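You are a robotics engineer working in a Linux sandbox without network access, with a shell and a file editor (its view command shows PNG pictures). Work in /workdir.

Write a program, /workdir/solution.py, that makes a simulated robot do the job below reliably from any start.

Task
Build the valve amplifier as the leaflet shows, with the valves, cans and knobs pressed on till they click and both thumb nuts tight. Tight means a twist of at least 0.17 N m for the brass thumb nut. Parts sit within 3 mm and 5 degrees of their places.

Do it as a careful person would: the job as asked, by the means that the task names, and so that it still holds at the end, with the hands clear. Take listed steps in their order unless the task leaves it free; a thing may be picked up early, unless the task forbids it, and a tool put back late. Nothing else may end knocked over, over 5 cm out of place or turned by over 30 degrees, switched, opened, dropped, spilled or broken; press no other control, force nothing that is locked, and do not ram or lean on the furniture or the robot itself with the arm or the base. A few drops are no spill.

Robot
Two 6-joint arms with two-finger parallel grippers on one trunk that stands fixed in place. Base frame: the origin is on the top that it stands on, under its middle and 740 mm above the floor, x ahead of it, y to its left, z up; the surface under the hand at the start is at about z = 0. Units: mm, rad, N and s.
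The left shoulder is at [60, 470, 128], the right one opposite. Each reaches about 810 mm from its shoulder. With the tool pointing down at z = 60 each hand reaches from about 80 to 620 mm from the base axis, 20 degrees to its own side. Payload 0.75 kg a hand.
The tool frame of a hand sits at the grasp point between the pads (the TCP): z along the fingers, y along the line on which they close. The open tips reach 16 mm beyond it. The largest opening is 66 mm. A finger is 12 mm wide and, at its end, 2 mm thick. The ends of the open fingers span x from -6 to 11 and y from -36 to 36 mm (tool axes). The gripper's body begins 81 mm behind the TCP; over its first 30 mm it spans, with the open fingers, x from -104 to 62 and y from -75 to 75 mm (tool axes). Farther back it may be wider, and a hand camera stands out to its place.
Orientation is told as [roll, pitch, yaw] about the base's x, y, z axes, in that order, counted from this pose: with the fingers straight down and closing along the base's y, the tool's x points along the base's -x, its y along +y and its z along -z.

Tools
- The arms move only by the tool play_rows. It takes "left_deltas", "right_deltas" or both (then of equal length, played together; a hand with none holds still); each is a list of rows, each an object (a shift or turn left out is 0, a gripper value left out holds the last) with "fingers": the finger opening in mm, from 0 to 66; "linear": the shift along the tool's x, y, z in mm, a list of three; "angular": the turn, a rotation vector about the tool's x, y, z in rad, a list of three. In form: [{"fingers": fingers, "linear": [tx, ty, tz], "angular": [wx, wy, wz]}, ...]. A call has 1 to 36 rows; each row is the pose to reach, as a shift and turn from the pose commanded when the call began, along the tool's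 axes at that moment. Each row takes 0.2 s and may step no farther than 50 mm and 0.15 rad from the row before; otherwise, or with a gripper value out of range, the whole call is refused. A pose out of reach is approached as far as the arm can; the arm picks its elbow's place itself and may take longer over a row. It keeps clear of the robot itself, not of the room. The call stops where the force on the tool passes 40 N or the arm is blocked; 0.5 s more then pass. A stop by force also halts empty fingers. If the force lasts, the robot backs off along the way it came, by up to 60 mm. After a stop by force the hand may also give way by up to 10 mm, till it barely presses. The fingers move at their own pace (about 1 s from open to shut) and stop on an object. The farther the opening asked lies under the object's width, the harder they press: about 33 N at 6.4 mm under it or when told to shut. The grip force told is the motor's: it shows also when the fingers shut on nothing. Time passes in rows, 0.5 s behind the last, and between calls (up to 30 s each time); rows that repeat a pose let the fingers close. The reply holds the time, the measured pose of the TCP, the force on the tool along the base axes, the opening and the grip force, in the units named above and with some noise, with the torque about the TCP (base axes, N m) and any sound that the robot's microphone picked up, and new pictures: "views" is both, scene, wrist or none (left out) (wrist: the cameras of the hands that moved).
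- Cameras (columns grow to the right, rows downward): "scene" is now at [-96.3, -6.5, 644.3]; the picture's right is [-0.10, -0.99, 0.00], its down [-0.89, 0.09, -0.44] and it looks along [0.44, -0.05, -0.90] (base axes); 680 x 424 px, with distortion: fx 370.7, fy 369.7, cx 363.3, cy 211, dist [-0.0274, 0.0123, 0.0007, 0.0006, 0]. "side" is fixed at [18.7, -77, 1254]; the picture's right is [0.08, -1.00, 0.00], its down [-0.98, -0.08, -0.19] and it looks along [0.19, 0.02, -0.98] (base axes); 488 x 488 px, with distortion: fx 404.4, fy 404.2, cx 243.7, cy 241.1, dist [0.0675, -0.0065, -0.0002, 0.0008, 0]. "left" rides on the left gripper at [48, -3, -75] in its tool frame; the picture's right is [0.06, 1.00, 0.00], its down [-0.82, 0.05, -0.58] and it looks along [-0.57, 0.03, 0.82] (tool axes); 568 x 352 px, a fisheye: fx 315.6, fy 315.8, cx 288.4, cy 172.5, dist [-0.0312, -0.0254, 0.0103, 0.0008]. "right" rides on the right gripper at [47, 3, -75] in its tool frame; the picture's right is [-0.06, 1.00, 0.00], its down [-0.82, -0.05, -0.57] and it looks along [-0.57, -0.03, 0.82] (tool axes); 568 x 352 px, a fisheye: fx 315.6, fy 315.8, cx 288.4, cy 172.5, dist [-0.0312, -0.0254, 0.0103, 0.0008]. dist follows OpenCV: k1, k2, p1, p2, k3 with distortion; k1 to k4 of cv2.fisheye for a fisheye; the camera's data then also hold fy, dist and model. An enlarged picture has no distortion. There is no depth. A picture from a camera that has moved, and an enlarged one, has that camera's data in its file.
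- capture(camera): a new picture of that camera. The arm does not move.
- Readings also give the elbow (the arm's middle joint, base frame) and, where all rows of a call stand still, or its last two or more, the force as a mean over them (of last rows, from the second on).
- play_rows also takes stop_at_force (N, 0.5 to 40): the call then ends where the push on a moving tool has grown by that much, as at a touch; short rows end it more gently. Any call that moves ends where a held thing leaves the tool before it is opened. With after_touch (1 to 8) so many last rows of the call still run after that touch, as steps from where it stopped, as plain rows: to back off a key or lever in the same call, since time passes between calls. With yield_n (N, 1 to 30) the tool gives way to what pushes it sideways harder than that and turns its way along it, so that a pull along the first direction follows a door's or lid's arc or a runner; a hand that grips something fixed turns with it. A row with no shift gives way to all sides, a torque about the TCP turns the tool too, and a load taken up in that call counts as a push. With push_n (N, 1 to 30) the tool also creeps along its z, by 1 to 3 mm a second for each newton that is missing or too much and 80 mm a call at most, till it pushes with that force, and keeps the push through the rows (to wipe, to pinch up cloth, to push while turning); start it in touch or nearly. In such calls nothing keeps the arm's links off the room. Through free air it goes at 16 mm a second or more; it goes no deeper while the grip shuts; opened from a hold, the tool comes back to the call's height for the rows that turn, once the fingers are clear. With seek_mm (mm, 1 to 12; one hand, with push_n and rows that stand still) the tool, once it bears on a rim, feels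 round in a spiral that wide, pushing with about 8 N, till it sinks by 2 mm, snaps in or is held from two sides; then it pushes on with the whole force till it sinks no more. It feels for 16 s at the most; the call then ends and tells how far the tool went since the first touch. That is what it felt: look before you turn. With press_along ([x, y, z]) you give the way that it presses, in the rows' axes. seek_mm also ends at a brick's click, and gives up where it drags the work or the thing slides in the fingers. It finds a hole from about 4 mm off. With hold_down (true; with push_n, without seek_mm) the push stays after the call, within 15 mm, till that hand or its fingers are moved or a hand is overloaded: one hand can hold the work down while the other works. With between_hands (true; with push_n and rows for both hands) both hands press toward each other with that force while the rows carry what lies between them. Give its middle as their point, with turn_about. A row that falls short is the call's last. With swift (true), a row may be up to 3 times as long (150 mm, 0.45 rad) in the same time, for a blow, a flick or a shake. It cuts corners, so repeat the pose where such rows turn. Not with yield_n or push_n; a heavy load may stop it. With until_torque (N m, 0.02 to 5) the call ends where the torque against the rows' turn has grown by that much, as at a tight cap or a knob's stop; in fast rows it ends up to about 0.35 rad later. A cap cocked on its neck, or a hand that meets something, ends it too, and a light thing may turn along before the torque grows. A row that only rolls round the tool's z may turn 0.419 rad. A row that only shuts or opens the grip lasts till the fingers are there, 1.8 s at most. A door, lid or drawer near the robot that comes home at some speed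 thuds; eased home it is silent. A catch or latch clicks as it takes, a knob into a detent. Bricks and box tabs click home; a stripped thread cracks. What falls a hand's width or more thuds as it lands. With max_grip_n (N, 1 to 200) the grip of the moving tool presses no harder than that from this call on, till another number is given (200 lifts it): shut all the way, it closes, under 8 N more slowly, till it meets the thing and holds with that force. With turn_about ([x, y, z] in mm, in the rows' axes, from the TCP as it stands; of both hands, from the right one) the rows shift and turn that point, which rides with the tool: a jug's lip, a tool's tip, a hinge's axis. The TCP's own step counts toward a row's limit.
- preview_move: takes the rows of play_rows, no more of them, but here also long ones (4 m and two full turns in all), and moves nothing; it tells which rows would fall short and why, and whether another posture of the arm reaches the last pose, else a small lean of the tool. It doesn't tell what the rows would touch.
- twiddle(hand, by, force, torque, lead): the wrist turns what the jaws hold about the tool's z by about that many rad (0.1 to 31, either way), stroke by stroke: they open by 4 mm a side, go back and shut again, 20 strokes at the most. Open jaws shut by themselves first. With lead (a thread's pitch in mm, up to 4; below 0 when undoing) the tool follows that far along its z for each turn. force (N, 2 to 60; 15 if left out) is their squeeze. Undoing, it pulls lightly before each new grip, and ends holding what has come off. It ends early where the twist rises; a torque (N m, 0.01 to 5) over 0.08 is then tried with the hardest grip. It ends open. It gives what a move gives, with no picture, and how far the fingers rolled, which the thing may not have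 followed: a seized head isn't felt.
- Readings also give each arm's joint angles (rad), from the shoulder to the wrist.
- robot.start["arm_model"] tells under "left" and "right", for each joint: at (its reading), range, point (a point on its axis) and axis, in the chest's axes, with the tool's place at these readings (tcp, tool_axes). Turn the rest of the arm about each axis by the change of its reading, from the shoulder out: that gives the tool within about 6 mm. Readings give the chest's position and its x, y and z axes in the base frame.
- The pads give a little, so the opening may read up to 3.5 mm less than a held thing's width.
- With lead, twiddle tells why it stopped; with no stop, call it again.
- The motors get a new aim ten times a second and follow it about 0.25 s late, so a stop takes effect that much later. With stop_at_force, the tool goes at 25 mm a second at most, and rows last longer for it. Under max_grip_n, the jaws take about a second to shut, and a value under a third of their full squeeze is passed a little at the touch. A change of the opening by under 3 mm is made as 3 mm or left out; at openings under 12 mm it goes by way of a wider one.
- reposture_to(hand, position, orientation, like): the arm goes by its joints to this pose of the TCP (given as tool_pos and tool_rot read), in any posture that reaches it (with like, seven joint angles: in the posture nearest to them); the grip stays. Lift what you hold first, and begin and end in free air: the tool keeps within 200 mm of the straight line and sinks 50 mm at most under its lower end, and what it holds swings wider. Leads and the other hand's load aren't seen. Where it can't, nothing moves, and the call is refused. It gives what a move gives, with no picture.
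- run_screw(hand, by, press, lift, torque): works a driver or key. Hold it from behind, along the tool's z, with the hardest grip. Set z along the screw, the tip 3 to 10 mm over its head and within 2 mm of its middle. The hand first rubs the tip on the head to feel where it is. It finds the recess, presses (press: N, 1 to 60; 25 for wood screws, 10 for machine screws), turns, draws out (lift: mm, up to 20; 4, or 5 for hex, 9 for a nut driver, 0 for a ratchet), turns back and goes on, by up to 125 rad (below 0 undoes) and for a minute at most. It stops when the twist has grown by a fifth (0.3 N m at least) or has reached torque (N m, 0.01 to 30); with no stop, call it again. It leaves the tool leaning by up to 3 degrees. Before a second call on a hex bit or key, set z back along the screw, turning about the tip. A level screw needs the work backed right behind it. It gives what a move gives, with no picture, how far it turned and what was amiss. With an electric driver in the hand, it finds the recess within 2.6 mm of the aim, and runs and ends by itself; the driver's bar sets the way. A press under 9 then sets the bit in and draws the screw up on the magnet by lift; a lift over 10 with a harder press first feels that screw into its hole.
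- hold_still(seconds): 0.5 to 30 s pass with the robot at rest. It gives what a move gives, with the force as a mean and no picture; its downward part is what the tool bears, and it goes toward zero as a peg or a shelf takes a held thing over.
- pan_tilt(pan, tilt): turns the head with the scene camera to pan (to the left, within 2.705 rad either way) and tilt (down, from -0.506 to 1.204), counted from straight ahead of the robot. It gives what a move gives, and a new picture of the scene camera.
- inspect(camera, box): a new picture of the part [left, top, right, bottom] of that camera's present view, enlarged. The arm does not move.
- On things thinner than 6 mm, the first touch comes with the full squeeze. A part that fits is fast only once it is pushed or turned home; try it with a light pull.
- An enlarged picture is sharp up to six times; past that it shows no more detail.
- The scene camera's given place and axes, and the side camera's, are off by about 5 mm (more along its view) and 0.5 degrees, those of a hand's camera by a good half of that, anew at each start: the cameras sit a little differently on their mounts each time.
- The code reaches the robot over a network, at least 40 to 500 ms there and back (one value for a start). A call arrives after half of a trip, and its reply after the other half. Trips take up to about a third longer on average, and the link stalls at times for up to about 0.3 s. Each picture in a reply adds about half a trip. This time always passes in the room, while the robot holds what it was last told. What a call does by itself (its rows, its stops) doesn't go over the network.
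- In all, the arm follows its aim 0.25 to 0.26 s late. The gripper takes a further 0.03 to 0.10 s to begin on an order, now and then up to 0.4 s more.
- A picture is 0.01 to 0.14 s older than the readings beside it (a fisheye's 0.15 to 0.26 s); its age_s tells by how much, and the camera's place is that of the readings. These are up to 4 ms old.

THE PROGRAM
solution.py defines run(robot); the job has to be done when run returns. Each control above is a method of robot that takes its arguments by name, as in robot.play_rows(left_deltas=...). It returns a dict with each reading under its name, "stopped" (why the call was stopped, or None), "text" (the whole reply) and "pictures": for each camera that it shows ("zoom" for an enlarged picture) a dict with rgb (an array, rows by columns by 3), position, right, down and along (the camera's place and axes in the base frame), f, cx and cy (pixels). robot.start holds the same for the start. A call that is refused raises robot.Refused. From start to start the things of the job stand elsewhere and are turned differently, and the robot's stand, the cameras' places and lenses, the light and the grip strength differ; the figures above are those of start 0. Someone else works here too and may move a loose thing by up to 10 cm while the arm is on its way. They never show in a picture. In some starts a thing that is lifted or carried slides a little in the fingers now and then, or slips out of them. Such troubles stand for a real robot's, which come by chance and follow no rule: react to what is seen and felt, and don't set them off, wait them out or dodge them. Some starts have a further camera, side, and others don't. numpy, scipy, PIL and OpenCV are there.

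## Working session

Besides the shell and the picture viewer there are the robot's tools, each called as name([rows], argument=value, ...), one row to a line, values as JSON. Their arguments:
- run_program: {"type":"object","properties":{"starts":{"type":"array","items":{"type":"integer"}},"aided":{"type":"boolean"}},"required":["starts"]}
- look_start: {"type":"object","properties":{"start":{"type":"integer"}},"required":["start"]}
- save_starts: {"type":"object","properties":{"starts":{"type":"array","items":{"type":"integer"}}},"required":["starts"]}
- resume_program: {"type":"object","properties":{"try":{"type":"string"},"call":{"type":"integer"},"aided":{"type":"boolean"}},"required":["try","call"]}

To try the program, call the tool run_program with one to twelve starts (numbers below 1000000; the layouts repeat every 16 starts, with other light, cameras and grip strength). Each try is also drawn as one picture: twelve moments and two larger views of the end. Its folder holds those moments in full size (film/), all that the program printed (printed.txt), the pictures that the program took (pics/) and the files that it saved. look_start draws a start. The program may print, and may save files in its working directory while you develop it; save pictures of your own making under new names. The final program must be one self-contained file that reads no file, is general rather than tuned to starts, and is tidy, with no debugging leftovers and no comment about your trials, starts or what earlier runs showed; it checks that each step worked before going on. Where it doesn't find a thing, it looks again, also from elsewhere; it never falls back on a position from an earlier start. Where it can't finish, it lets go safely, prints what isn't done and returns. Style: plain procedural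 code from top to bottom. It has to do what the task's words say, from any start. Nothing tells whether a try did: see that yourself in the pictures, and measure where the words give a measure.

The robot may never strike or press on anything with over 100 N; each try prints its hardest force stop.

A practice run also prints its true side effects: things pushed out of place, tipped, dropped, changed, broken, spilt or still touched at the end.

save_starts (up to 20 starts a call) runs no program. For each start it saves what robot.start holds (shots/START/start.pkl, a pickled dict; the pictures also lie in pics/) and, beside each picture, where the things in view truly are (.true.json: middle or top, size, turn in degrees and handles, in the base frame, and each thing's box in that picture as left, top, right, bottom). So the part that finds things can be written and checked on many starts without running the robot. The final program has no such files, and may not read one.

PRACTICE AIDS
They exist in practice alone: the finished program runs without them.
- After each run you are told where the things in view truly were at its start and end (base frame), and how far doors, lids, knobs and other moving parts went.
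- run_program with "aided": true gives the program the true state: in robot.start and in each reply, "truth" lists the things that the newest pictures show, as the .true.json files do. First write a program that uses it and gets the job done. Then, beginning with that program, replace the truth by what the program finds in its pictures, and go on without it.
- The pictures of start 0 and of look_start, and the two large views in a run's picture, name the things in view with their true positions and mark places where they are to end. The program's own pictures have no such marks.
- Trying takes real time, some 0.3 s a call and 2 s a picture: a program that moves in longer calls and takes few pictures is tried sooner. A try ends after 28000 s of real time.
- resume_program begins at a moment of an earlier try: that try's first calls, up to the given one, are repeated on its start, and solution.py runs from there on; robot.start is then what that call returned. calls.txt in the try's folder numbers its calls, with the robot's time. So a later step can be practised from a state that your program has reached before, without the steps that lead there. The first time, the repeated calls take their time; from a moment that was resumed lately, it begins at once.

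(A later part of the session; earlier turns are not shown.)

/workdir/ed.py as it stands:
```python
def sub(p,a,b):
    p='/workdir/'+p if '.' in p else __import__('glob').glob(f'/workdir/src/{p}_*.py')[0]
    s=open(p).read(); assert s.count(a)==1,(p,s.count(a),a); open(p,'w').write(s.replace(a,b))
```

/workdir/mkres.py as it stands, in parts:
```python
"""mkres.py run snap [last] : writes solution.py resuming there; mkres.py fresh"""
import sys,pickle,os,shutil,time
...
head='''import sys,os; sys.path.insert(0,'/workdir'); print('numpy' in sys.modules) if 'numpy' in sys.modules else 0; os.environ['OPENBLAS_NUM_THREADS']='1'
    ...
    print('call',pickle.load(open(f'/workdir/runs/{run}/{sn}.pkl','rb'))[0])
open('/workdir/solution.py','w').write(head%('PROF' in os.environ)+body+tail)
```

run_program(starts=[106,107,108,109,110,111,112,114,116,117,118,121])

```text
start 106: the program crashed; ended at 0 s after 0 calls; force stops 0; side effects: none; picture: runs/041_start106/film.png
truly, at the start (base frame, mm): amplifier chassis middle [313.0, -98.0, 57.0], turned -86.0 degrees; valve guard middle [479.0, -100.0, 19.0], turned -89.0 degrees; output transformer middle [437.0, -341.0, 25.0], turned -37.0 degrees; valve shield middle [262.0, -472.0, 33.0], turned -174.0 degrees; guard spacer middle [191.0, -429.0, 26.0], turned -23.0 degrees; output transformer middle [301.0, -380.0, 25.0], turned 147.0 degrees; valve shield middle [587.0, -458.0, 33.0], turned -104.0 degrees; guard spacer middle [165.0, -347.0, 26.0], turned -48.0 degrees; rectifier valve middle [402.0, 332.0, 16.0], turned 44.0 degrees; capacitor can middle [232.0, 292.0, 15.0], turned 53.0 degrees; capacitor can middle [496.0, 277.0, 15.0], turned -89.0 degrees; input valve middle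 [593.0, 235.0, 15.0], turned 164.0 degrees; input valve middle [439.0, 195.0, 42.0], turned 78.0 degrees; power valve middle [497.0, 136.0, 15.0], turned 118.0 degrees; power valve middle [210.0, 163.0, 15.0], turned -119.0 degrees; brass thumb nut middle [96.0, -311.0, 7.0], turned 158.0 degrees
truly, at the end (base frame, mm): amplifier chassis middle [313.0, -98.0, 57.0], turned -86.0 degrees; valve guard middle [479.0, -100.0, 19.0], turned -89.0 degrees; output transformer middle [437.0, -341.0, 25.0], turned -37.0 degrees; valve shield middle [262.0, -472.0, 33.0], turned -174.0 degrees; guard spacer middle [191.0, -429.0, 26.0], turned -23.0 degrees; output transformer middle [301.0, -380.0, 25.0], turned 147.0 degrees; valve shield middle [587.0, -458.0, 33.0], turned -104.0 degrees; guard spacer middle [165.0, -347.0, 26.0], turned -48.0 degrees; rectifier valve middle [402.0, 332.0, 16.0], turned 44.0 degrees; capacitor can middle [232.0, 292.0, 15.0], turned 53.0 degrees; capacitor can middle [496.0, 277.0, 15.0], turned -89.0 degrees; input valve middle [593.0, 235.0, 15.0], turned 164.0 degrees; input valve middle [439.0, 195.0, 42.0], turned 78.0 degrees; power valve middle [497.0, 136.0, 15.0], turned 118.0 degrees; power valve middle [210.0, 163.0, 15.0], turned -119.0 degrees; brass thumb nut middle [96.0, -311.0, 7.0], turned 158.0 degrees
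Traceback (most recent call last):
KeyError: 'run'

start 107: the program crashed; ended at 0 s after 0 calls; force stops 0; side effects: none; picture: runs/041_start107/film.png
truly, at the start (base frame, mm): amplifier chassis middle [320.0, -95.0, 57.0], turned -86.0 degrees; valve guard middle [480.0, -114.0, 19.0], turned -90.0 degrees; output transformer middle [334.0, -375.0, 25.0], turned 72.0 degrees; valve shield middle [239.0, -358.0, 33.0], turned 61.0 degrees; guard spacer middle [143.0, -122.0, 26.0], turned 158.0 degrees; output transformer middle [505.0, -473.0, 25.0], turned -176.0 degrees; valve shield middle [534.0, -362.0, 33.0], turned -130.0 degrees; guard spacer middle [68.0, -297.0, 26.0], turned 24.0 degrees; rectifier valve middle [436.0, 308.0, 16.0], turned -111.0 degrees; capacitor can middle [503.0, 106.0, 15.0], turned -54.0 degrees; capacitor can middle [365.0, 131.0, 43.0], turned -71.0 degrees; input valve middle [181.0, 263.0, 14.0], turned -142.0 degrees; input valve middle [522.0, 203.0, 15.0], turned 126.0 degrees; power valve middle [523.0, 259.0, 15.0], turned -176.0 degrees; power valve middle [192.0, 191.0, 15.0], turned -25.0 degrees; brass thumb nut middle [363.0, -528.0, 7.0], turned 117.0 degrees
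truly, at the end (base frame, mm): amplifier chassis middle [320.0, -95.0, 57.0], turned -86.0 degrees; valve guard middle [480.0, -114.0, 19.0], turned -90.0 degrees; output transformer middle [334.0, -375.0, 25.0], turned 72.0 degrees; valve shield middle [239.0, -358.0, 33.0], turned 61.0 degrees; guard spacer middle [143.0, -122.0, 26.0], turned 158.0 degrees; output transformer middle [505.0, -473.0, 25.0], turned -176.0 degrees; valve shield middle [534.0, -362.0, 33.0], turned -130.0 degrees; guard spacer middle [68.0, -297.0, 26.0], turned 24.0 degrees; rectifier valve middle [436.0, 308.0, 16.0], turned -111.0 degrees; capacitor can middle [503.0, 106.0, 15.0], turned -54.0 degrees; capacitor can middle [365.0, 131.0, 43.0], turned -71.0 degrees; input valve middle [181.0, 263.0, 14.0], turned -142.0 degrees; input valve middle [522.0, 203.0, 15.0], turned 126.0 degrees; power valve middle [523.0, 259.0, 15.0], turned -176.0 degrees; power valve middle [192.0, 191.0, 15.0], turned -25.0 degrees; brass thumb nut middle [363.0, -528.0, 7.0], turned 117.0 degrees
Traceback (most recent call last):
KeyError: 'run'

start 108: the program crashed; ended at 0 s after 0 calls; force stops 0; side effects: none; picture: runs/041_start108/film.png
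truly, at the start (base frame, mm): amplifier chassis middle [315.0, -100.0, 57.0], turned -90.0 degrees; valve guard middle [483.0, -131.0, 19.0], turned -93.0 degrees; output transformer middle [473.0, -415.0, 25.0], turned -20.0 degrees; valve shield middle [396.0, -384.0, 33.0], turned -88.0 degrees; guard spacer middle [499.0, -349.0, 26.0], turned 119.0 degrees; output transformer middle [445.0, -507.0, 25.0], turned -79.0 degrees; valve shield middle [305.0, -455.0, 33.0], turned 83.0 degrees; guard spacer middle [157.0, -300.0, 26.0], turned -27.0 degrees; rectifier valve middle [495.0, 270.0, 16.0], turned 139.0 degrees; capacitor can middle [230.0, 131.0, 15.0], turned 179.0 degrees; capacitor can middle [121.0, -16.0, 15.0], turned -97.0 degrees; input valve middle [148.0, 194.0, 15.0], turned 135.0 degrees; input valve middle [290.0, 340.0, 15.0], turned -87.0 degrees; power valve middle [534.0, 151.0, 15.0], turned -4.0 degrees; power valve middle [420.0, 312.0, 15.0], turned 180.0 degrees; brass thumb nut middle [343.0, -376.0, 7.0], turned -174.0 degrees
truly, at the end (base frame, mm): amplifier chassis middle [315.0, -100.0, 57.0], turned -90.0 degrees; valve guard middle [483.0, -131.0, 19.0], turned -93.0 degrees; output transformer middle [473.0, -415.0, 25.0], turned -20.0 degrees; valve shield middle [396.0, -384.0, 33.0], turned -88.0 degrees; guard spacer middle [499.0, -349.0, 26.0], turned 119.0 degrees; output transformer middle [445.0, -507.0, 25.0], turned -79.0 degrees; valve shield middle [305.0, -455.0, 33.0], turned 83.0 degrees; guard spacer middle [157.0, -300.0, 26.0], turned -27.0 degrees; rectifier valve middle [495.0, 270.0, 16.0], turned 139.0 degrees; capacitor can middle [230.0, 131.0, 15.0], turned 179.0 degrees; capacitor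 can middle [121.0, -16.0, 15.0], turned -97.0 degrees; input valve middle [148.0, 194.0, 15.0], turned 135.0 degrees; input valve middle [290.0, 340.0, 15.0], turned -87.0 degrees; power valve middle [534.0, 151.0, 15.0], turned -4.0 degrees; power valve middle [420.0, 312.0, 15.0], turned 180.0 degrees; brass thumb nut middle [343.0, -376.0, 7.0], turned -174.0 degrees
Traceback (most recent call last):
KeyError: 'run'

start 109: the program crashed; ended at 0 s after 0 calls; force stops 0; side effects: none; picture: runs/041_start109/film.png
truly, at the start (base frame, mm): amplifier chassis middle [247.0, -119.0, 57.0], turned -88.0 degrees; valve guard middle [398.0, -104.0, 19.0], turned -89.0 degrees; output transformer middle [539.0, -362.0, 25.0], turned -171.0 degrees; valve shield middle [322.0, -391.0, 33.0], turned 177.0 degrees; guard spacer middle [199.0, -442.0, 26.0], turned 86.0 degrees; output transformer middle [397.0, -411.0, 25.0], turned -89.0 degrees; valve shield middle [357.0, -491.0, 33.0], turned -130.0 degrees; guard spacer middle [381.0, -306.0, 26.0], turned 174.0 degrees; rectifier valve middle [69.0, 102.0, 16.0], turned 89.0 degrees; capacitor can middle [229.0, 335.0, 15.0], turned 108.0 degrees; capacitor can middle [440.0, 100.0, 15.0], turned 101.0 degrees; input valve middle [489.0, 172.0, 15.0], turned 177.0 degrees; input valve middle [510.0, 253.0, 15.0], turned -141.0 degrees; power valve middle [329.0, 320.0, 15.0], turned 176.0 degrees; power valve middle [120.0, 264.0, 15.0], turned 123.0 degrees; brass thumb nut middle [207.0, -387.0, 7.0], turned -7.0 degrees
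truly, at the end (base frame, mm): amplifier chassis middle [247.0, -119.0, 57.0], turned -88.0 degrees; valve guard middle [398.0, -104.0, 19.0], turned -89.0 degrees; output transformer middle [539.0, -362.0, 25.0], turned -171.0 degrees; valve shield middle [322.0, -391.0, 33.0], turned 177.0 degrees; guard spacer middle [199.0, -442.0, 26.0], turned 86.0 degrees; output transformer middle [397.0, -411.0, 25.0], turned -89.0 degrees; valve shield middle [357.0, -491.0, 33.0], turned -130.0 degrees; guard spacer middle [381.0, -306.0, 26.0], turned 174.0 degrees; rectifier valve middle [69.0, 102.0, 16.0], turned 89.0 degrees; capacitor can middle [229.0, 335.0, 15.0], turned 108.0 degrees; capacitor can middle [440.0, 100.0, 15.0], turned 101.0 degrees; input valve middle [489.0, 172.0, 15.0], turned 177.0 degrees; input valve middle [510.0, 253.0, 15.0], turned -141.0 degrees; power valve middle [329.0, 320.0, 15.0], turned 176.0 degrees; power valve middle [120.0, 264.0, 15.0], turned 123.0 degrees; brass thumb nut middle [207.0, -387.0, 7.0], turned -7.0 degrees
Traceback (most recent call last):
KeyError: 'run'

start 110: the program crashed; ended at 0 s after 0 calls; force stops 0; side effects: none; picture: runs/041_start110/film.png
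truly, at the start (base frame, mm): amplifier chassis middle [315.0, -100.0, 57.0], turned -90.0 degrees; valve guard middle [478.0, -100.0, 19.0], turned -90.0 degrees; output transformer middle [316.0, -435.0, 25.0], turned 177.0 degrees; valve shield middle [582.0, -430.0, 33.0], turned -175.0 degrees; guard spacer middle [204.0, -409.0, 26.0], turned -56.0 degrees; output transformer middle [138.0, -276.0, 25.0], turned -167.0 degrees; valve shield middle [444.0, -317.0, 33.0], turned -85.0 degrees; guard spacer middle [338.0, -325.0, 26.0], turned 10.0 degrees; rectifier valve middle [515.0, 102.0, 32.0], turned -110.0 degrees; capacitor can middle [374.0, 198.0, 43.0], turned -132.0 degrees; capacitor can middle [508.0, 204.0, 15.0], turned -123.0 degrees; input valve middle [614.0, 190.0, 15.0], turned -14.0 degrees; input valve middle [500.0, 335.0, 14.0], turned 68.0 degrees; power valve middle [200.0, 159.0, 15.0], turned 32.0 degrees; power valve middle [226.0, 330.0, 15.0], turned -74.0 degrees; brass thumb nut middle [389.0, -384.0, 7.0], turned -73.0 degrees
truly, at the end (base frame, mm): amplifier chassis middle [315.0, -100.0, 57.0], turned -90.0 degrees; valve guard middle [478.0, -100.0, 19.0], turned -90.0 degrees; output transformer middle [316.0, -435.0, 25.0], turned 177.0 degrees; valve shield middle [582.0, -430.0, 33.0], turned -175.0 degrees; guard spacer middle [204.0, -409.0, 26.0], turned -56.0 degrees; output transformer middle [138.0, -276.0, 25.0], turned -167.0 degrees; valve shield middle [444.0, -317.0, 33.0], turned -85.0 degrees; guard spacer middle [338.0, -325.0, 26.0], turned 10.0 degrees; rectifier valve middle [515.0, 102.0, 32.0], turned -110.0 degrees; capacitor can middle [374.0, 198.0, 43.0], turned -132.0 degrees; capacitor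 can middle [508.0, 204.0, 15.0], turned -123.0 degrees; input valve middle [614.0, 190.0, 15.0], turned -14.0 degrees; input valve middle [500.0, 335.0, 14.0], turned 68.0 degrees; power valve middle [200.0, 159.0, 15.0], turned 32.0 degrees; power valve middle [226.0, 330.0, 15.0], turned -74.0 degrees; brass thumb nut middle [389.0, -384.0, 7.0], turned -73.0 degrees
Traceback (most recent call last):
KeyError: 'run'

start 111: the program crashed; ended at 0 s after 0 calls; force stops 0; side effects: none; picture: runs/041_start111/film.png
truly, at the start (base frame, mm): amplifier chassis middle [315.0, -100.0, 57.0], turned -90.0 degrees; valve guard middle [481.0, -113.0, 19.0], turned -89.0 degrees; output transformer middle [601.0, -417.0, 25.0], turned -104.0 degrees; valve shield middle [391.0, -322.0, 33.0], turned 70.0 degrees; guard spacer middle [306.0, -477.0, 26.0], turned -130.0 degrees; output transformer middle [488.0, -362.0, 25.0], turned -129.0 degrees; valve shield middle [529.0, -483.0, 33.0], turned 6.0 degrees; guard spacer middle [174.0, -116.0, 26.0], turned -15.0 degrees; rectifier valve middle [350.0, 326.0, 16.0], turned -52.0 degrees; capacitor can middle [207.0, 251.0, 15.0], turned -87.0 degrees; capacitor can middle [535.0, 160.0, 15.0], turned -94.0 degrees; input valve middle [110.0, 45.0, 15.0], turned -156.0 degrees; input valve middle [456.0, 82.0, 14.0], turned -63.0 degrees; power valve middle [501.0, 245.0, 19.0], turned -18.0 degrees; power valve middle [539.0, 306.0, 15.0], turned 137.0 degrees; brass thumb nut middle [398.0, -481.0, 7.0], turned 105.0 degrees
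truly, at the end (base frame, mm): amplifier chassis middle [315.0, -100.0, 57.0], turned -90.0 degrees; valve guard middle [481.0, -113.0, 19.0], turned -89.0 degrees; output transformer middle [601.0, -417.0, 25.0], turned -104.0 degrees; valve shield middle [391.0, -322.0, 33.0], turned 70.0 degrees; guard spacer middle [306.0, -477.0, 26.0], turned -130.0 degrees; output transformer middle [488.0, -362.0, 25.0], turned -129.0 degrees; valve shield middle [529.0, -483.0, 33.0], turned 6.0 degrees; guard spacer middle [174.0, -116.0, 26.0], turned -15.0 degrees; rectifier valve middle [350.0, 326.0, 16.0], turned -52.0 degrees; capacitor can middle [207.0, 251.0, 15.0], turned -87.0 degrees; capacitor can middle [535.0, 160.0, 15.0], turned -94.0 degrees; input valve middle [110.0, 45.0, 15.0], turned -156.0 degrees; input valve middle [456.0, 82.0, 14.0], turned -63.0 degrees; power valve middle [501.0, 245.0, 19.0], turned -18.0 degrees; power valve middle [539.0, 306.0, 15.0], turned 137.0 degrees; brass thumb nut middle [398.0, -481.0, 7.0], turned 105.0 degrees
Traceback (most recent call last):
KeyError: 'run'

start 112: the program crashed; ended at 0 s after 0 calls; force stops 0; side effects: none; picture: runs/041_start112/film.png
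truly, at the start (base frame, mm): amplifier chassis middle [247.0, -153.0, 57.0], turned -178.0 degrees; valve guard middle [478.0, -101.0, 19.0], turned -93.0 degrees; output transformer middle [507.0, -389.0, 25.0], turned 93.0 degrees; valve shield middle [346.0, -376.0, 33.0], turned -163.0 degrees; guard spacer middle [311.0, -477.0, 26.0], turned -139.0 degrees; output transformer middle [615.0, -507.0, 25.0], turned -157.0 degrees; valve shield middle [190.0, -410.0, 33.0], turned 74.0 degrees; guard spacer middle [361.0, -287.0, 26.0], turned -63.0 degrees; rectifier valve middle [208.0, 152.0, 16.0], turned 64.0 degrees; capacitor can middle [451.0, 79.0, 15.0], turned -7.0 degrees; capacitor can middle [468.0, 304.0, 15.0], turned 89.0 degrees; input valve middle [222.0, 7.0, 15.0], turned -71.0 degrees; input valve middle [142.0, 108.0, 15.0], turned 65.0 degrees; power valve middle [351.0, 23.0, 15.0], turned -11.0 degrees; power valve middle [252.0, 139.0, 15.0], turned 163.0 degrees; brass thumb nut middle [230.0, -340.0, 7.0], turned -162.0 degrees
truly, at the end (base frame, mm): amplifier chassis middle [247.0, -153.0, 57.0], turned -178.0 degrees; valve guard middle [478.0, -101.0, 19.0], turned -93.0 degrees; output transformer middle [507.0, -389.0, 25.0], turned 93.0 degrees; valve shield middle [346.0, -376.0, 33.0], turned -163.0 degrees; guard spacer middle [311.0, -477.0, 26.0], turned -139.0 degrees; output transformer middle [615.0, -507.0, 25.0], turned -157.0 degrees; valve shield middle [190.0, -410.0, 33.0], turned 74.0 degrees; guard spacer middle [361.0, -287.0, 26.0], turned -63.0 degrees; rectifier valve middle [208.0, 152.0, 16.0], turned 64.0 degrees; capacitor can middle [451.0, 79.0, 15.0], turned -7.0 degrees; capacitor can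 middle [468.0, 304.0, 15.0], turned 89.0 degrees; input valve middle [222.0, 7.0, 15.0], turned -71.0 degrees; input valve middle [142.0, 108.0, 15.0], turned 65.0 degrees; power valve middle [351.0, 23.0, 15.0], turned -11.0 degrees; power valve middle [252.0, 139.0, 15.0], turned 163.0 degrees; brass thumb nut middle [230.0, -340.0, 7.0], turned -162.0 degrees
Traceback (most recent call last):
KeyError: 'run'

start 114: the program crashed; ended at 0 s after 0 calls; force stops 0; side effects: none; picture: runs/041_start114/film.png
truly, at the start (base frame, mm): amplifier chassis middle [329.0, -107.0, 57.0], turned -92.0 degrees; valve guard middle [478.0, -100.0, 19.0], turned -90.0 degrees; output transformer middle [484.0, -314.0, 25.0], turned 56.0 degrees; valve shield middle [316.0, -485.0, 33.0], turned 23.0 degrees; guard spacer middle [124.0, -214.0, 26.0], turned -19.0 degrees; output transformer middle [544.0, -443.0, 25.0], turned -120.0 degrees; valve shield middle [356.0, -365.0, 33.0], turned 2.0 degrees; guard spacer middle [180.0, -102.0, 26.0], turned -26.0 degrees; rectifier valve middle [328.0, 325.0, 16.0], turned 164.0 degrees; capacitor can middle [105.0, 128.0, 15.0], turned 137.0 degrees; capacitor can middle [506.0, 143.0, 15.0], turned 98.0 degrees; input valve middle [495.0, 235.0, 15.0], turned 172.0 degrees; input valve middle [475.0, 351.0, 15.0], turned 102.0 degrees; power valve middle [497.0, 172.0, 45.0], turned -10.0 degrees; power valve middle [191.0, 280.0, 15.0], turned 92.0 degrees; brass thumb nut middle [51.0, -332.0, 7.0], turned 162.0 degrees
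truly, at the end (base frame, mm): amplifier chassis middle [329.0, -107.0, 57.0], turned -92.0 degrees; valve guard middle [478.0, -100.0, 19.0], turned -90.0 degrees; output transformer middle [484.0, -314.0, 25.0], turned 56.0 degrees; valve shield middle [316.0, -485.0, 33.0], turned 23.0 degrees; guard spacer middle [124.0, -214.0, 26.0], turned -19.0 degrees; output transformer middle [544.0, -443.0, 25.0], turned -120.0 degrees; valve shield middle [356.0, -365.0, 33.0], turned 2.0 degrees; guard spacer middle [180.0, -102.0, 26.0], turned -26.0 degrees; rectifier valve middle [328.0, 325.0, 16.0], turned 164.0 degrees; capacitor can middle [105.0, 128.0, 15.0], turned 137.0 degrees; capacitor can middle [506.0, 143.0, 15.0], turned 98.0 degrees; input valve middle [495.0, 235.0, 15.0], turned 172.0 degrees; input valve middle [475.0, 351.0, 15.0], turned 102.0 degrees; power valve middle [497.0, 172.0, 45.0], turned -10.0 degrees; power valve middle [191.0, 280.0, 15.0], turned 92.0 degrees; brass thumb nut middle [51.0, -332.0, 7.0], turned 162.0 degrees
Traceback (most recent call last):
KeyError: 'run'

start 116: the program crashed; ended at 0 s after 0 calls; force stops 0; side effects: none; picture: runs/041_start116/film.png
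truly, at the start (base frame, mm): amplifier chassis middle [197.0, -178.0, 57.0], turned -180.0 degrees; valve guard middle [456.0, -125.0, 19.0], turned -89.0 degrees; output transformer middle [472.0, -394.0, 25.0], turned 161.0 degrees; valve shield middle [400.0, -489.0, 33.0], turned -13.0 degrees; guard spacer middle [296.0, -444.0, 26.0], turned -164.0 degrees; output transformer middle [204.0, -474.0, 25.0], turned 4.0 degrees; valve shield middle [195.0, -383.0, 33.0], turned -14.0 degrees; guard spacer middle [450.0, -318.0, 26.0], turned -84.0 degrees; rectifier valve middle [201.0, 12.0, 16.0], turned -161.0 degrees; capacitor can middle [302.0, 312.0, 15.0], turned 139.0 degrees; capacitor can middle [571.0, 185.0, 15.0], turned -148.0 degrees; input valve middle [222.0, 182.0, 14.0], turned 96.0 degrees; input valve middle [155.0, 232.0, 15.0], turned -119.0 degrees; power valve middle [112.0, -5.0, 15.0], turned -87.0 degrees; power valve middle [358.0, 37.0, 15.0], turned -47.0 degrees; brass thumb nut middle [552.0, -432.0, 7.0], turned -139.0 degrees
truly, at the end (base frame, mm): amplifier chassis middle [197.0, -178.0, 57.0], turned -180.0 degrees; valve guard middle [456.0, -125.0, 19.0], turned -89.0 degrees; output transformer middle [472.0, -394.0, 25.0], turned 161.0 degrees; valve shield middle [400.0, -489.0, 33.0], turned -13.0 degrees; guard spacer middle [296.0, -444.0, 26.0], turned -164.0 degrees; output transformer middle [204.0, -474.0, 25.0], turned 4.0 degrees; valve shield middle [195.0, -383.0, 33.0], turned -14.0 degrees; guard spacer middle [450.0, -318.0, 26.0], turned -84.0 degrees; rectifier valve middle [201.0, 12.0, 16.0], turned -161.0 degrees; capacitor can middle [302.0, 312.0, 15.0], turned 139.0 degrees; capacitor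 can middle [571.0, 185.0, 15.0], turned -148.0 degrees; input valve middle [222.0, 182.0, 14.0], turned 96.0 degrees; input valve middle [155.0, 232.0, 15.0], turned -119.0 degrees; power valve middle [112.0, -5.0, 15.0], turned -87.0 degrees; power valve middle [358.0, 37.0, 15.0], turned -47.0 degrees; brass thumb nut middle [552.0, -432.0, 7.0], turned -139.0 degrees
Traceback (most recent call last):
KeyError: 'run'

start 117: the program crashed; ended at 0 s after 0 calls; force stops 0; side effects: none; picture: runs/041_start117/film.png
truly, at the start (base frame, mm): amplifier chassis middle [210.0, -101.0, 57.0], turned -91.0 degrees; valve guard middle [457.0, -76.0, 19.0], turned -95.0 degrees; output transformer middle [626.0, -389.0, 25.0], turned -75.0 degrees; valve shield middle [325.0, -391.0, 33.0], turned 114.0 degrees; guard spacer middle [268.0, -506.0, 26.0], turned 168.0 degrees; output transformer middle [516.0, -438.0, 25.0], turned 0.0 degrees; valve shield middle [394.0, -426.0, 33.0], turned -89.0 degrees; guard spacer middle [140.0, -325.0, 26.0], turned 101.0 degrees; rectifier valve middle [483.0, 144.0, 50.0], turned 104.0 degrees; capacitor can middle [426.0, 325.0, 15.0], turned 180.0 degrees; capacitor can middle [117.0, 171.0, 15.0], turned -88.0 degrees; input valve middle [248.0, 327.0, 15.0], turned 72.0 degrees; input valve middle [365.0, 344.0, 15.0], turned 131.0 degrees; power valve middle [554.0, 221.0, 15.0], turned 46.0 degrees; power valve middle [217.0, 129.0, 15.0], turned -47.0 degrees; brass thumb nut middle [346.0, -181.0, 7.0], turned 111.0 degrees
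truly, at the end (base frame, mm): amplifier chassis middle [210.0, -101.0, 57.0], turned -91.0 degrees; valve guard middle [457.0, -76.0, 19.0], turned -95.0 degrees; output transformer middle [626.0, -389.0, 25.0], turned -75.0 degrees; valve shield middle [325.0, -391.0, 33.0], turned 114.0 degrees; guard spacer middle [268.0, -506.0, 26.0], turned 168.0 degrees; output transformer middle [516.0, -438.0, 25.0], turned 0.0 degrees; valve shield middle [394.0, -426.0, 33.0], turned -89.0 degrees; guard spacer middle [140.0, -325.0, 26.0], turned 101.0 degrees; rectifier valve middle [483.0, 144.0, 50.0], turned 104.0 degrees; capacitor can middle [426.0, 325.0, 15.0], turned 180.0 degrees; capacitor can middle [117.0, 171.0, 15.0], turned -88.0 degrees; input valve middle [248.0, 327.0, 15.0], turned 72.0 degrees; input valve middle [365.0, 344.0, 15.0], turned 131.0 degrees; power valve middle [554.0, 221.0, 15.0], turned 46.0 degrees; power valve middle [217.0, 129.0, 15.0], turned -47.0 degrees; brass thumb nut middle [346.0, -181.0, 7.0], turned 111.0 degrees
Traceback (most recent call last):
KeyError: 'run'

start 118: the program crashed; ended at 0 s after 0 calls; force stops 0; side effects: none; picture: runs/041_start118/film.png
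truly, at the start (base frame, mm): amplifier chassis middle [315.0, -100.0, 57.0], turned -90.0 degrees; valve guard middle [475.0, -70.0, 19.0], turned -89.0 degrees; output transformer middle [469.0, -341.0, 25.0], turned 42.0 degrees; valve shield middle [326.0, -352.0, 33.0], turned 139.0 degrees; guard spacer middle [455.0, -423.0, 26.0], turned 20.0 degrees; output transformer middle [492.0, -492.0, 25.0], turned -44.0 degrees; valve shield middle [299.0, -424.0, 33.0], turned 164.0 degrees; guard spacer middle [397.0, -431.0, 26.0], turned -90.0 degrees; rectifier valve middle [376.0, 327.0, 16.0], turned 11.0 degrees; capacitor can middle [372.0, 128.0, 43.0], turned 178.0 degrees; capacitor can middle [213.0, 263.0, 15.0], turned 98.0 degrees; input valve middle [508.0, 296.0, 15.0], turned -164.0 degrees; input valve middle [113.0, 93.0, 15.0], turned -117.0 degrees; power valve middle [194.0, 146.0, 15.0], turned 102.0 degrees; power valve middle [565.0, 150.0, 15.0], turned -44.0 degrees; brass thumb nut middle [618.0, -407.0, 7.0], turned 3.0 degrees
truly, at the end (base frame, mm): amplifier chassis middle [315.0, -100.0, 57.0], turned -90.0 degrees; valve guard middle [475.0, -70.0, 19.0], turned -89.0 degrees; output transformer middle [469.0, -341.0, 25.0], turned 42.0 degrees; valve shield middle [326.0, -352.0, 33.0], turned 139.0 degrees; guard spacer middle [455.0, -423.0, 26.0], turned 20.0 degrees; output transformer middle [492.0, -492.0, 25.0], turned -44.0 degrees; valve shield middle [299.0, -424.0, 33.0], turned 164.0 degrees; guard spacer middle [397.0, -431.0, 26.0], turned -90.0 degrees; rectifier valve middle [376.0, 327.0, 16.0], turned 11.0 degrees; capacitor can middle [372.0, 128.0, 43.0], turned 178.0 degrees; capacitor can middle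 [213.0, 263.0, 15.0], turned 98.0 degrees; input valve middle [508.0, 296.0, 15.0], turned -164.0 degrees; input valve middle [113.0, 93.0, 15.0], turned -117.0 degrees; power valve middle [194.0, 146.0, 15.0], turned 102.0 degrees; power valve middle [565.0, 150.0, 15.0], turned -44.0 degrees; brass thumb nut middle [618.0, -407.0, 7.0], turned 3.0 degrees
Traceback (most recent call last):
KeyError: 'run'

start 121: the program crashed; ended at 0 s after 0 calls; force stops 0; side effects: none; picture: runs/041_start121/film.png
truly, at the start (base frame, mm): amplifier chassis middle [295.0, -129.0, 57.0], turned 89.0 degrees; valve guard middle [473.0, -103.0, 19.0], turned -88.0 degrees; output transformer middle [654.0, -369.0, 25.0], turned 121.0 degrees; valve shield middle [490.0, -390.0, 33.0], turned -100.0 degrees; guard spacer middle [338.0, -422.0, 26.0], turned 149.0 degrees; output transformer middle [271.0, -398.0, 25.0], turned 41.0 degrees; valve shield middle [190.0, -457.0, 33.0], turned 109.0 degrees; guard spacer middle [418.0, -444.0, 26.0], turned -91.0 degrees; rectifier valve middle [484.0, 115.0, 16.0], turned -92.0 degrees; capacitor can middle [504.0, 307.0, 15.0], turned 15.0 degrees; capacitor can middle [509.0, 235.0, 15.0], turned 78.0 degrees; input valve middle [527.0, 172.0, 15.0], turned -174.0 degrees; input valve middle [246.0, 142.0, 15.0], turned -148.0 degrees; power valve middle [138.0, 13.0, 15.0], turned -112.0 degrees; power valve middle [170.0, 259.0, 15.0], turned -159.0 degrees; brass thumb nut middle [145.0, -334.0, 7.0], turned 113.0 degrees
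truly, at the end (base frame, mm): amplifier chassis middle [295.0, -129.0, 57.0], turned 89.0 degrees; valve guard middle [473.0, -103.0, 19.0], turned -88.0 degrees; output transformer middle [654.0, -369.0, 25.0], turned 121.0 degrees; valve shield middle [490.0, -390.0, 33.0], turned -100.0 degrees; guard spacer middle [338.0, -422.0, 26.0], turned 149.0 degrees; output transformer middle [271.0, -398.0, 25.0], turned 41.0 degrees; valve shield middle [190.0, -457.0, 33.0], turned 109.0 degrees; guard spacer middle [418.0, -444.0, 26.0], turned -91.0 degrees; rectifier valve middle [484.0, 115.0, 16.0], turned -92.0 degrees; capacitor can middle [504.0, 307.0, 15.0], turned 15.0 degrees; capacitor can middle [509.0, 235.0, 15.0], turned 78.0 degrees; input valve middle [527.0, 172.0, 15.0], turned -174.0 degrees; input valve middle [246.0, 142.0, 15.0], turned -148.0 degrees; power valve middle [138.0, 13.0, 15.0], turned -112.0 degrees; power valve middle [170.0, 259.0, 15.0], turned -159.0 degrees; brass thumb nut middle [145.0, -334.0, 7.0], turned 113.0 degrees
Traceback (most recent call last):
KeyError: 'run'
```

```bash
cd /workdir && python3 - <<'E'
from ed import sub
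sub('mkres.py',"open('/workdir/solution.py','w').write(head%('PROF' in os.environ)+body+tail)","text=head.replace('%s',str('PROF' in os.environ),1)+body+tail; compile(text,'solution.py','exec'); open('/workdir/solution.py','w').write(text)")
E
PRE="k=int(os.getcwd().split('start')[1])%3;;amp.HEAD_POSES=amp.HEAD_POSES[k:]+amp.HEAD_POSES[:k]" python3 mkres.py fresh && cat solution.py && python3 -c "import runpy;print(runpy.run_path('solution.py')['run'])"
```

```text
import sys,os; sys.path.insert(0,'/workdir'); print('numpy' in sys.modules) if 'numpy' in sys.modules else 0; os.environ['OPENBLAS_NUM_THREADS']='1'
import amp
from dev import *; from amp import *
import dev,cProfile
def run(robot):
    prof=cProfile.Profile(); prof.enable() if False else 0
    try:
        k=int(os.getcwd().split('start')[1])%3
        amp.HEAD_POSES=amp.HEAD_POSES[k:]+amp.HEAD_POSES[:k]
        amp.run(begin(robot))
    except BaseException: note('CRASH',traceback.format_exc()[-1200:])
    note('END',len(S.fitted),'real',time.time()-T0,'cpu',time.process_time())
    prof.disable(); prof.dump_stats('prof')
<function run at 0x7fafbd194360>
```

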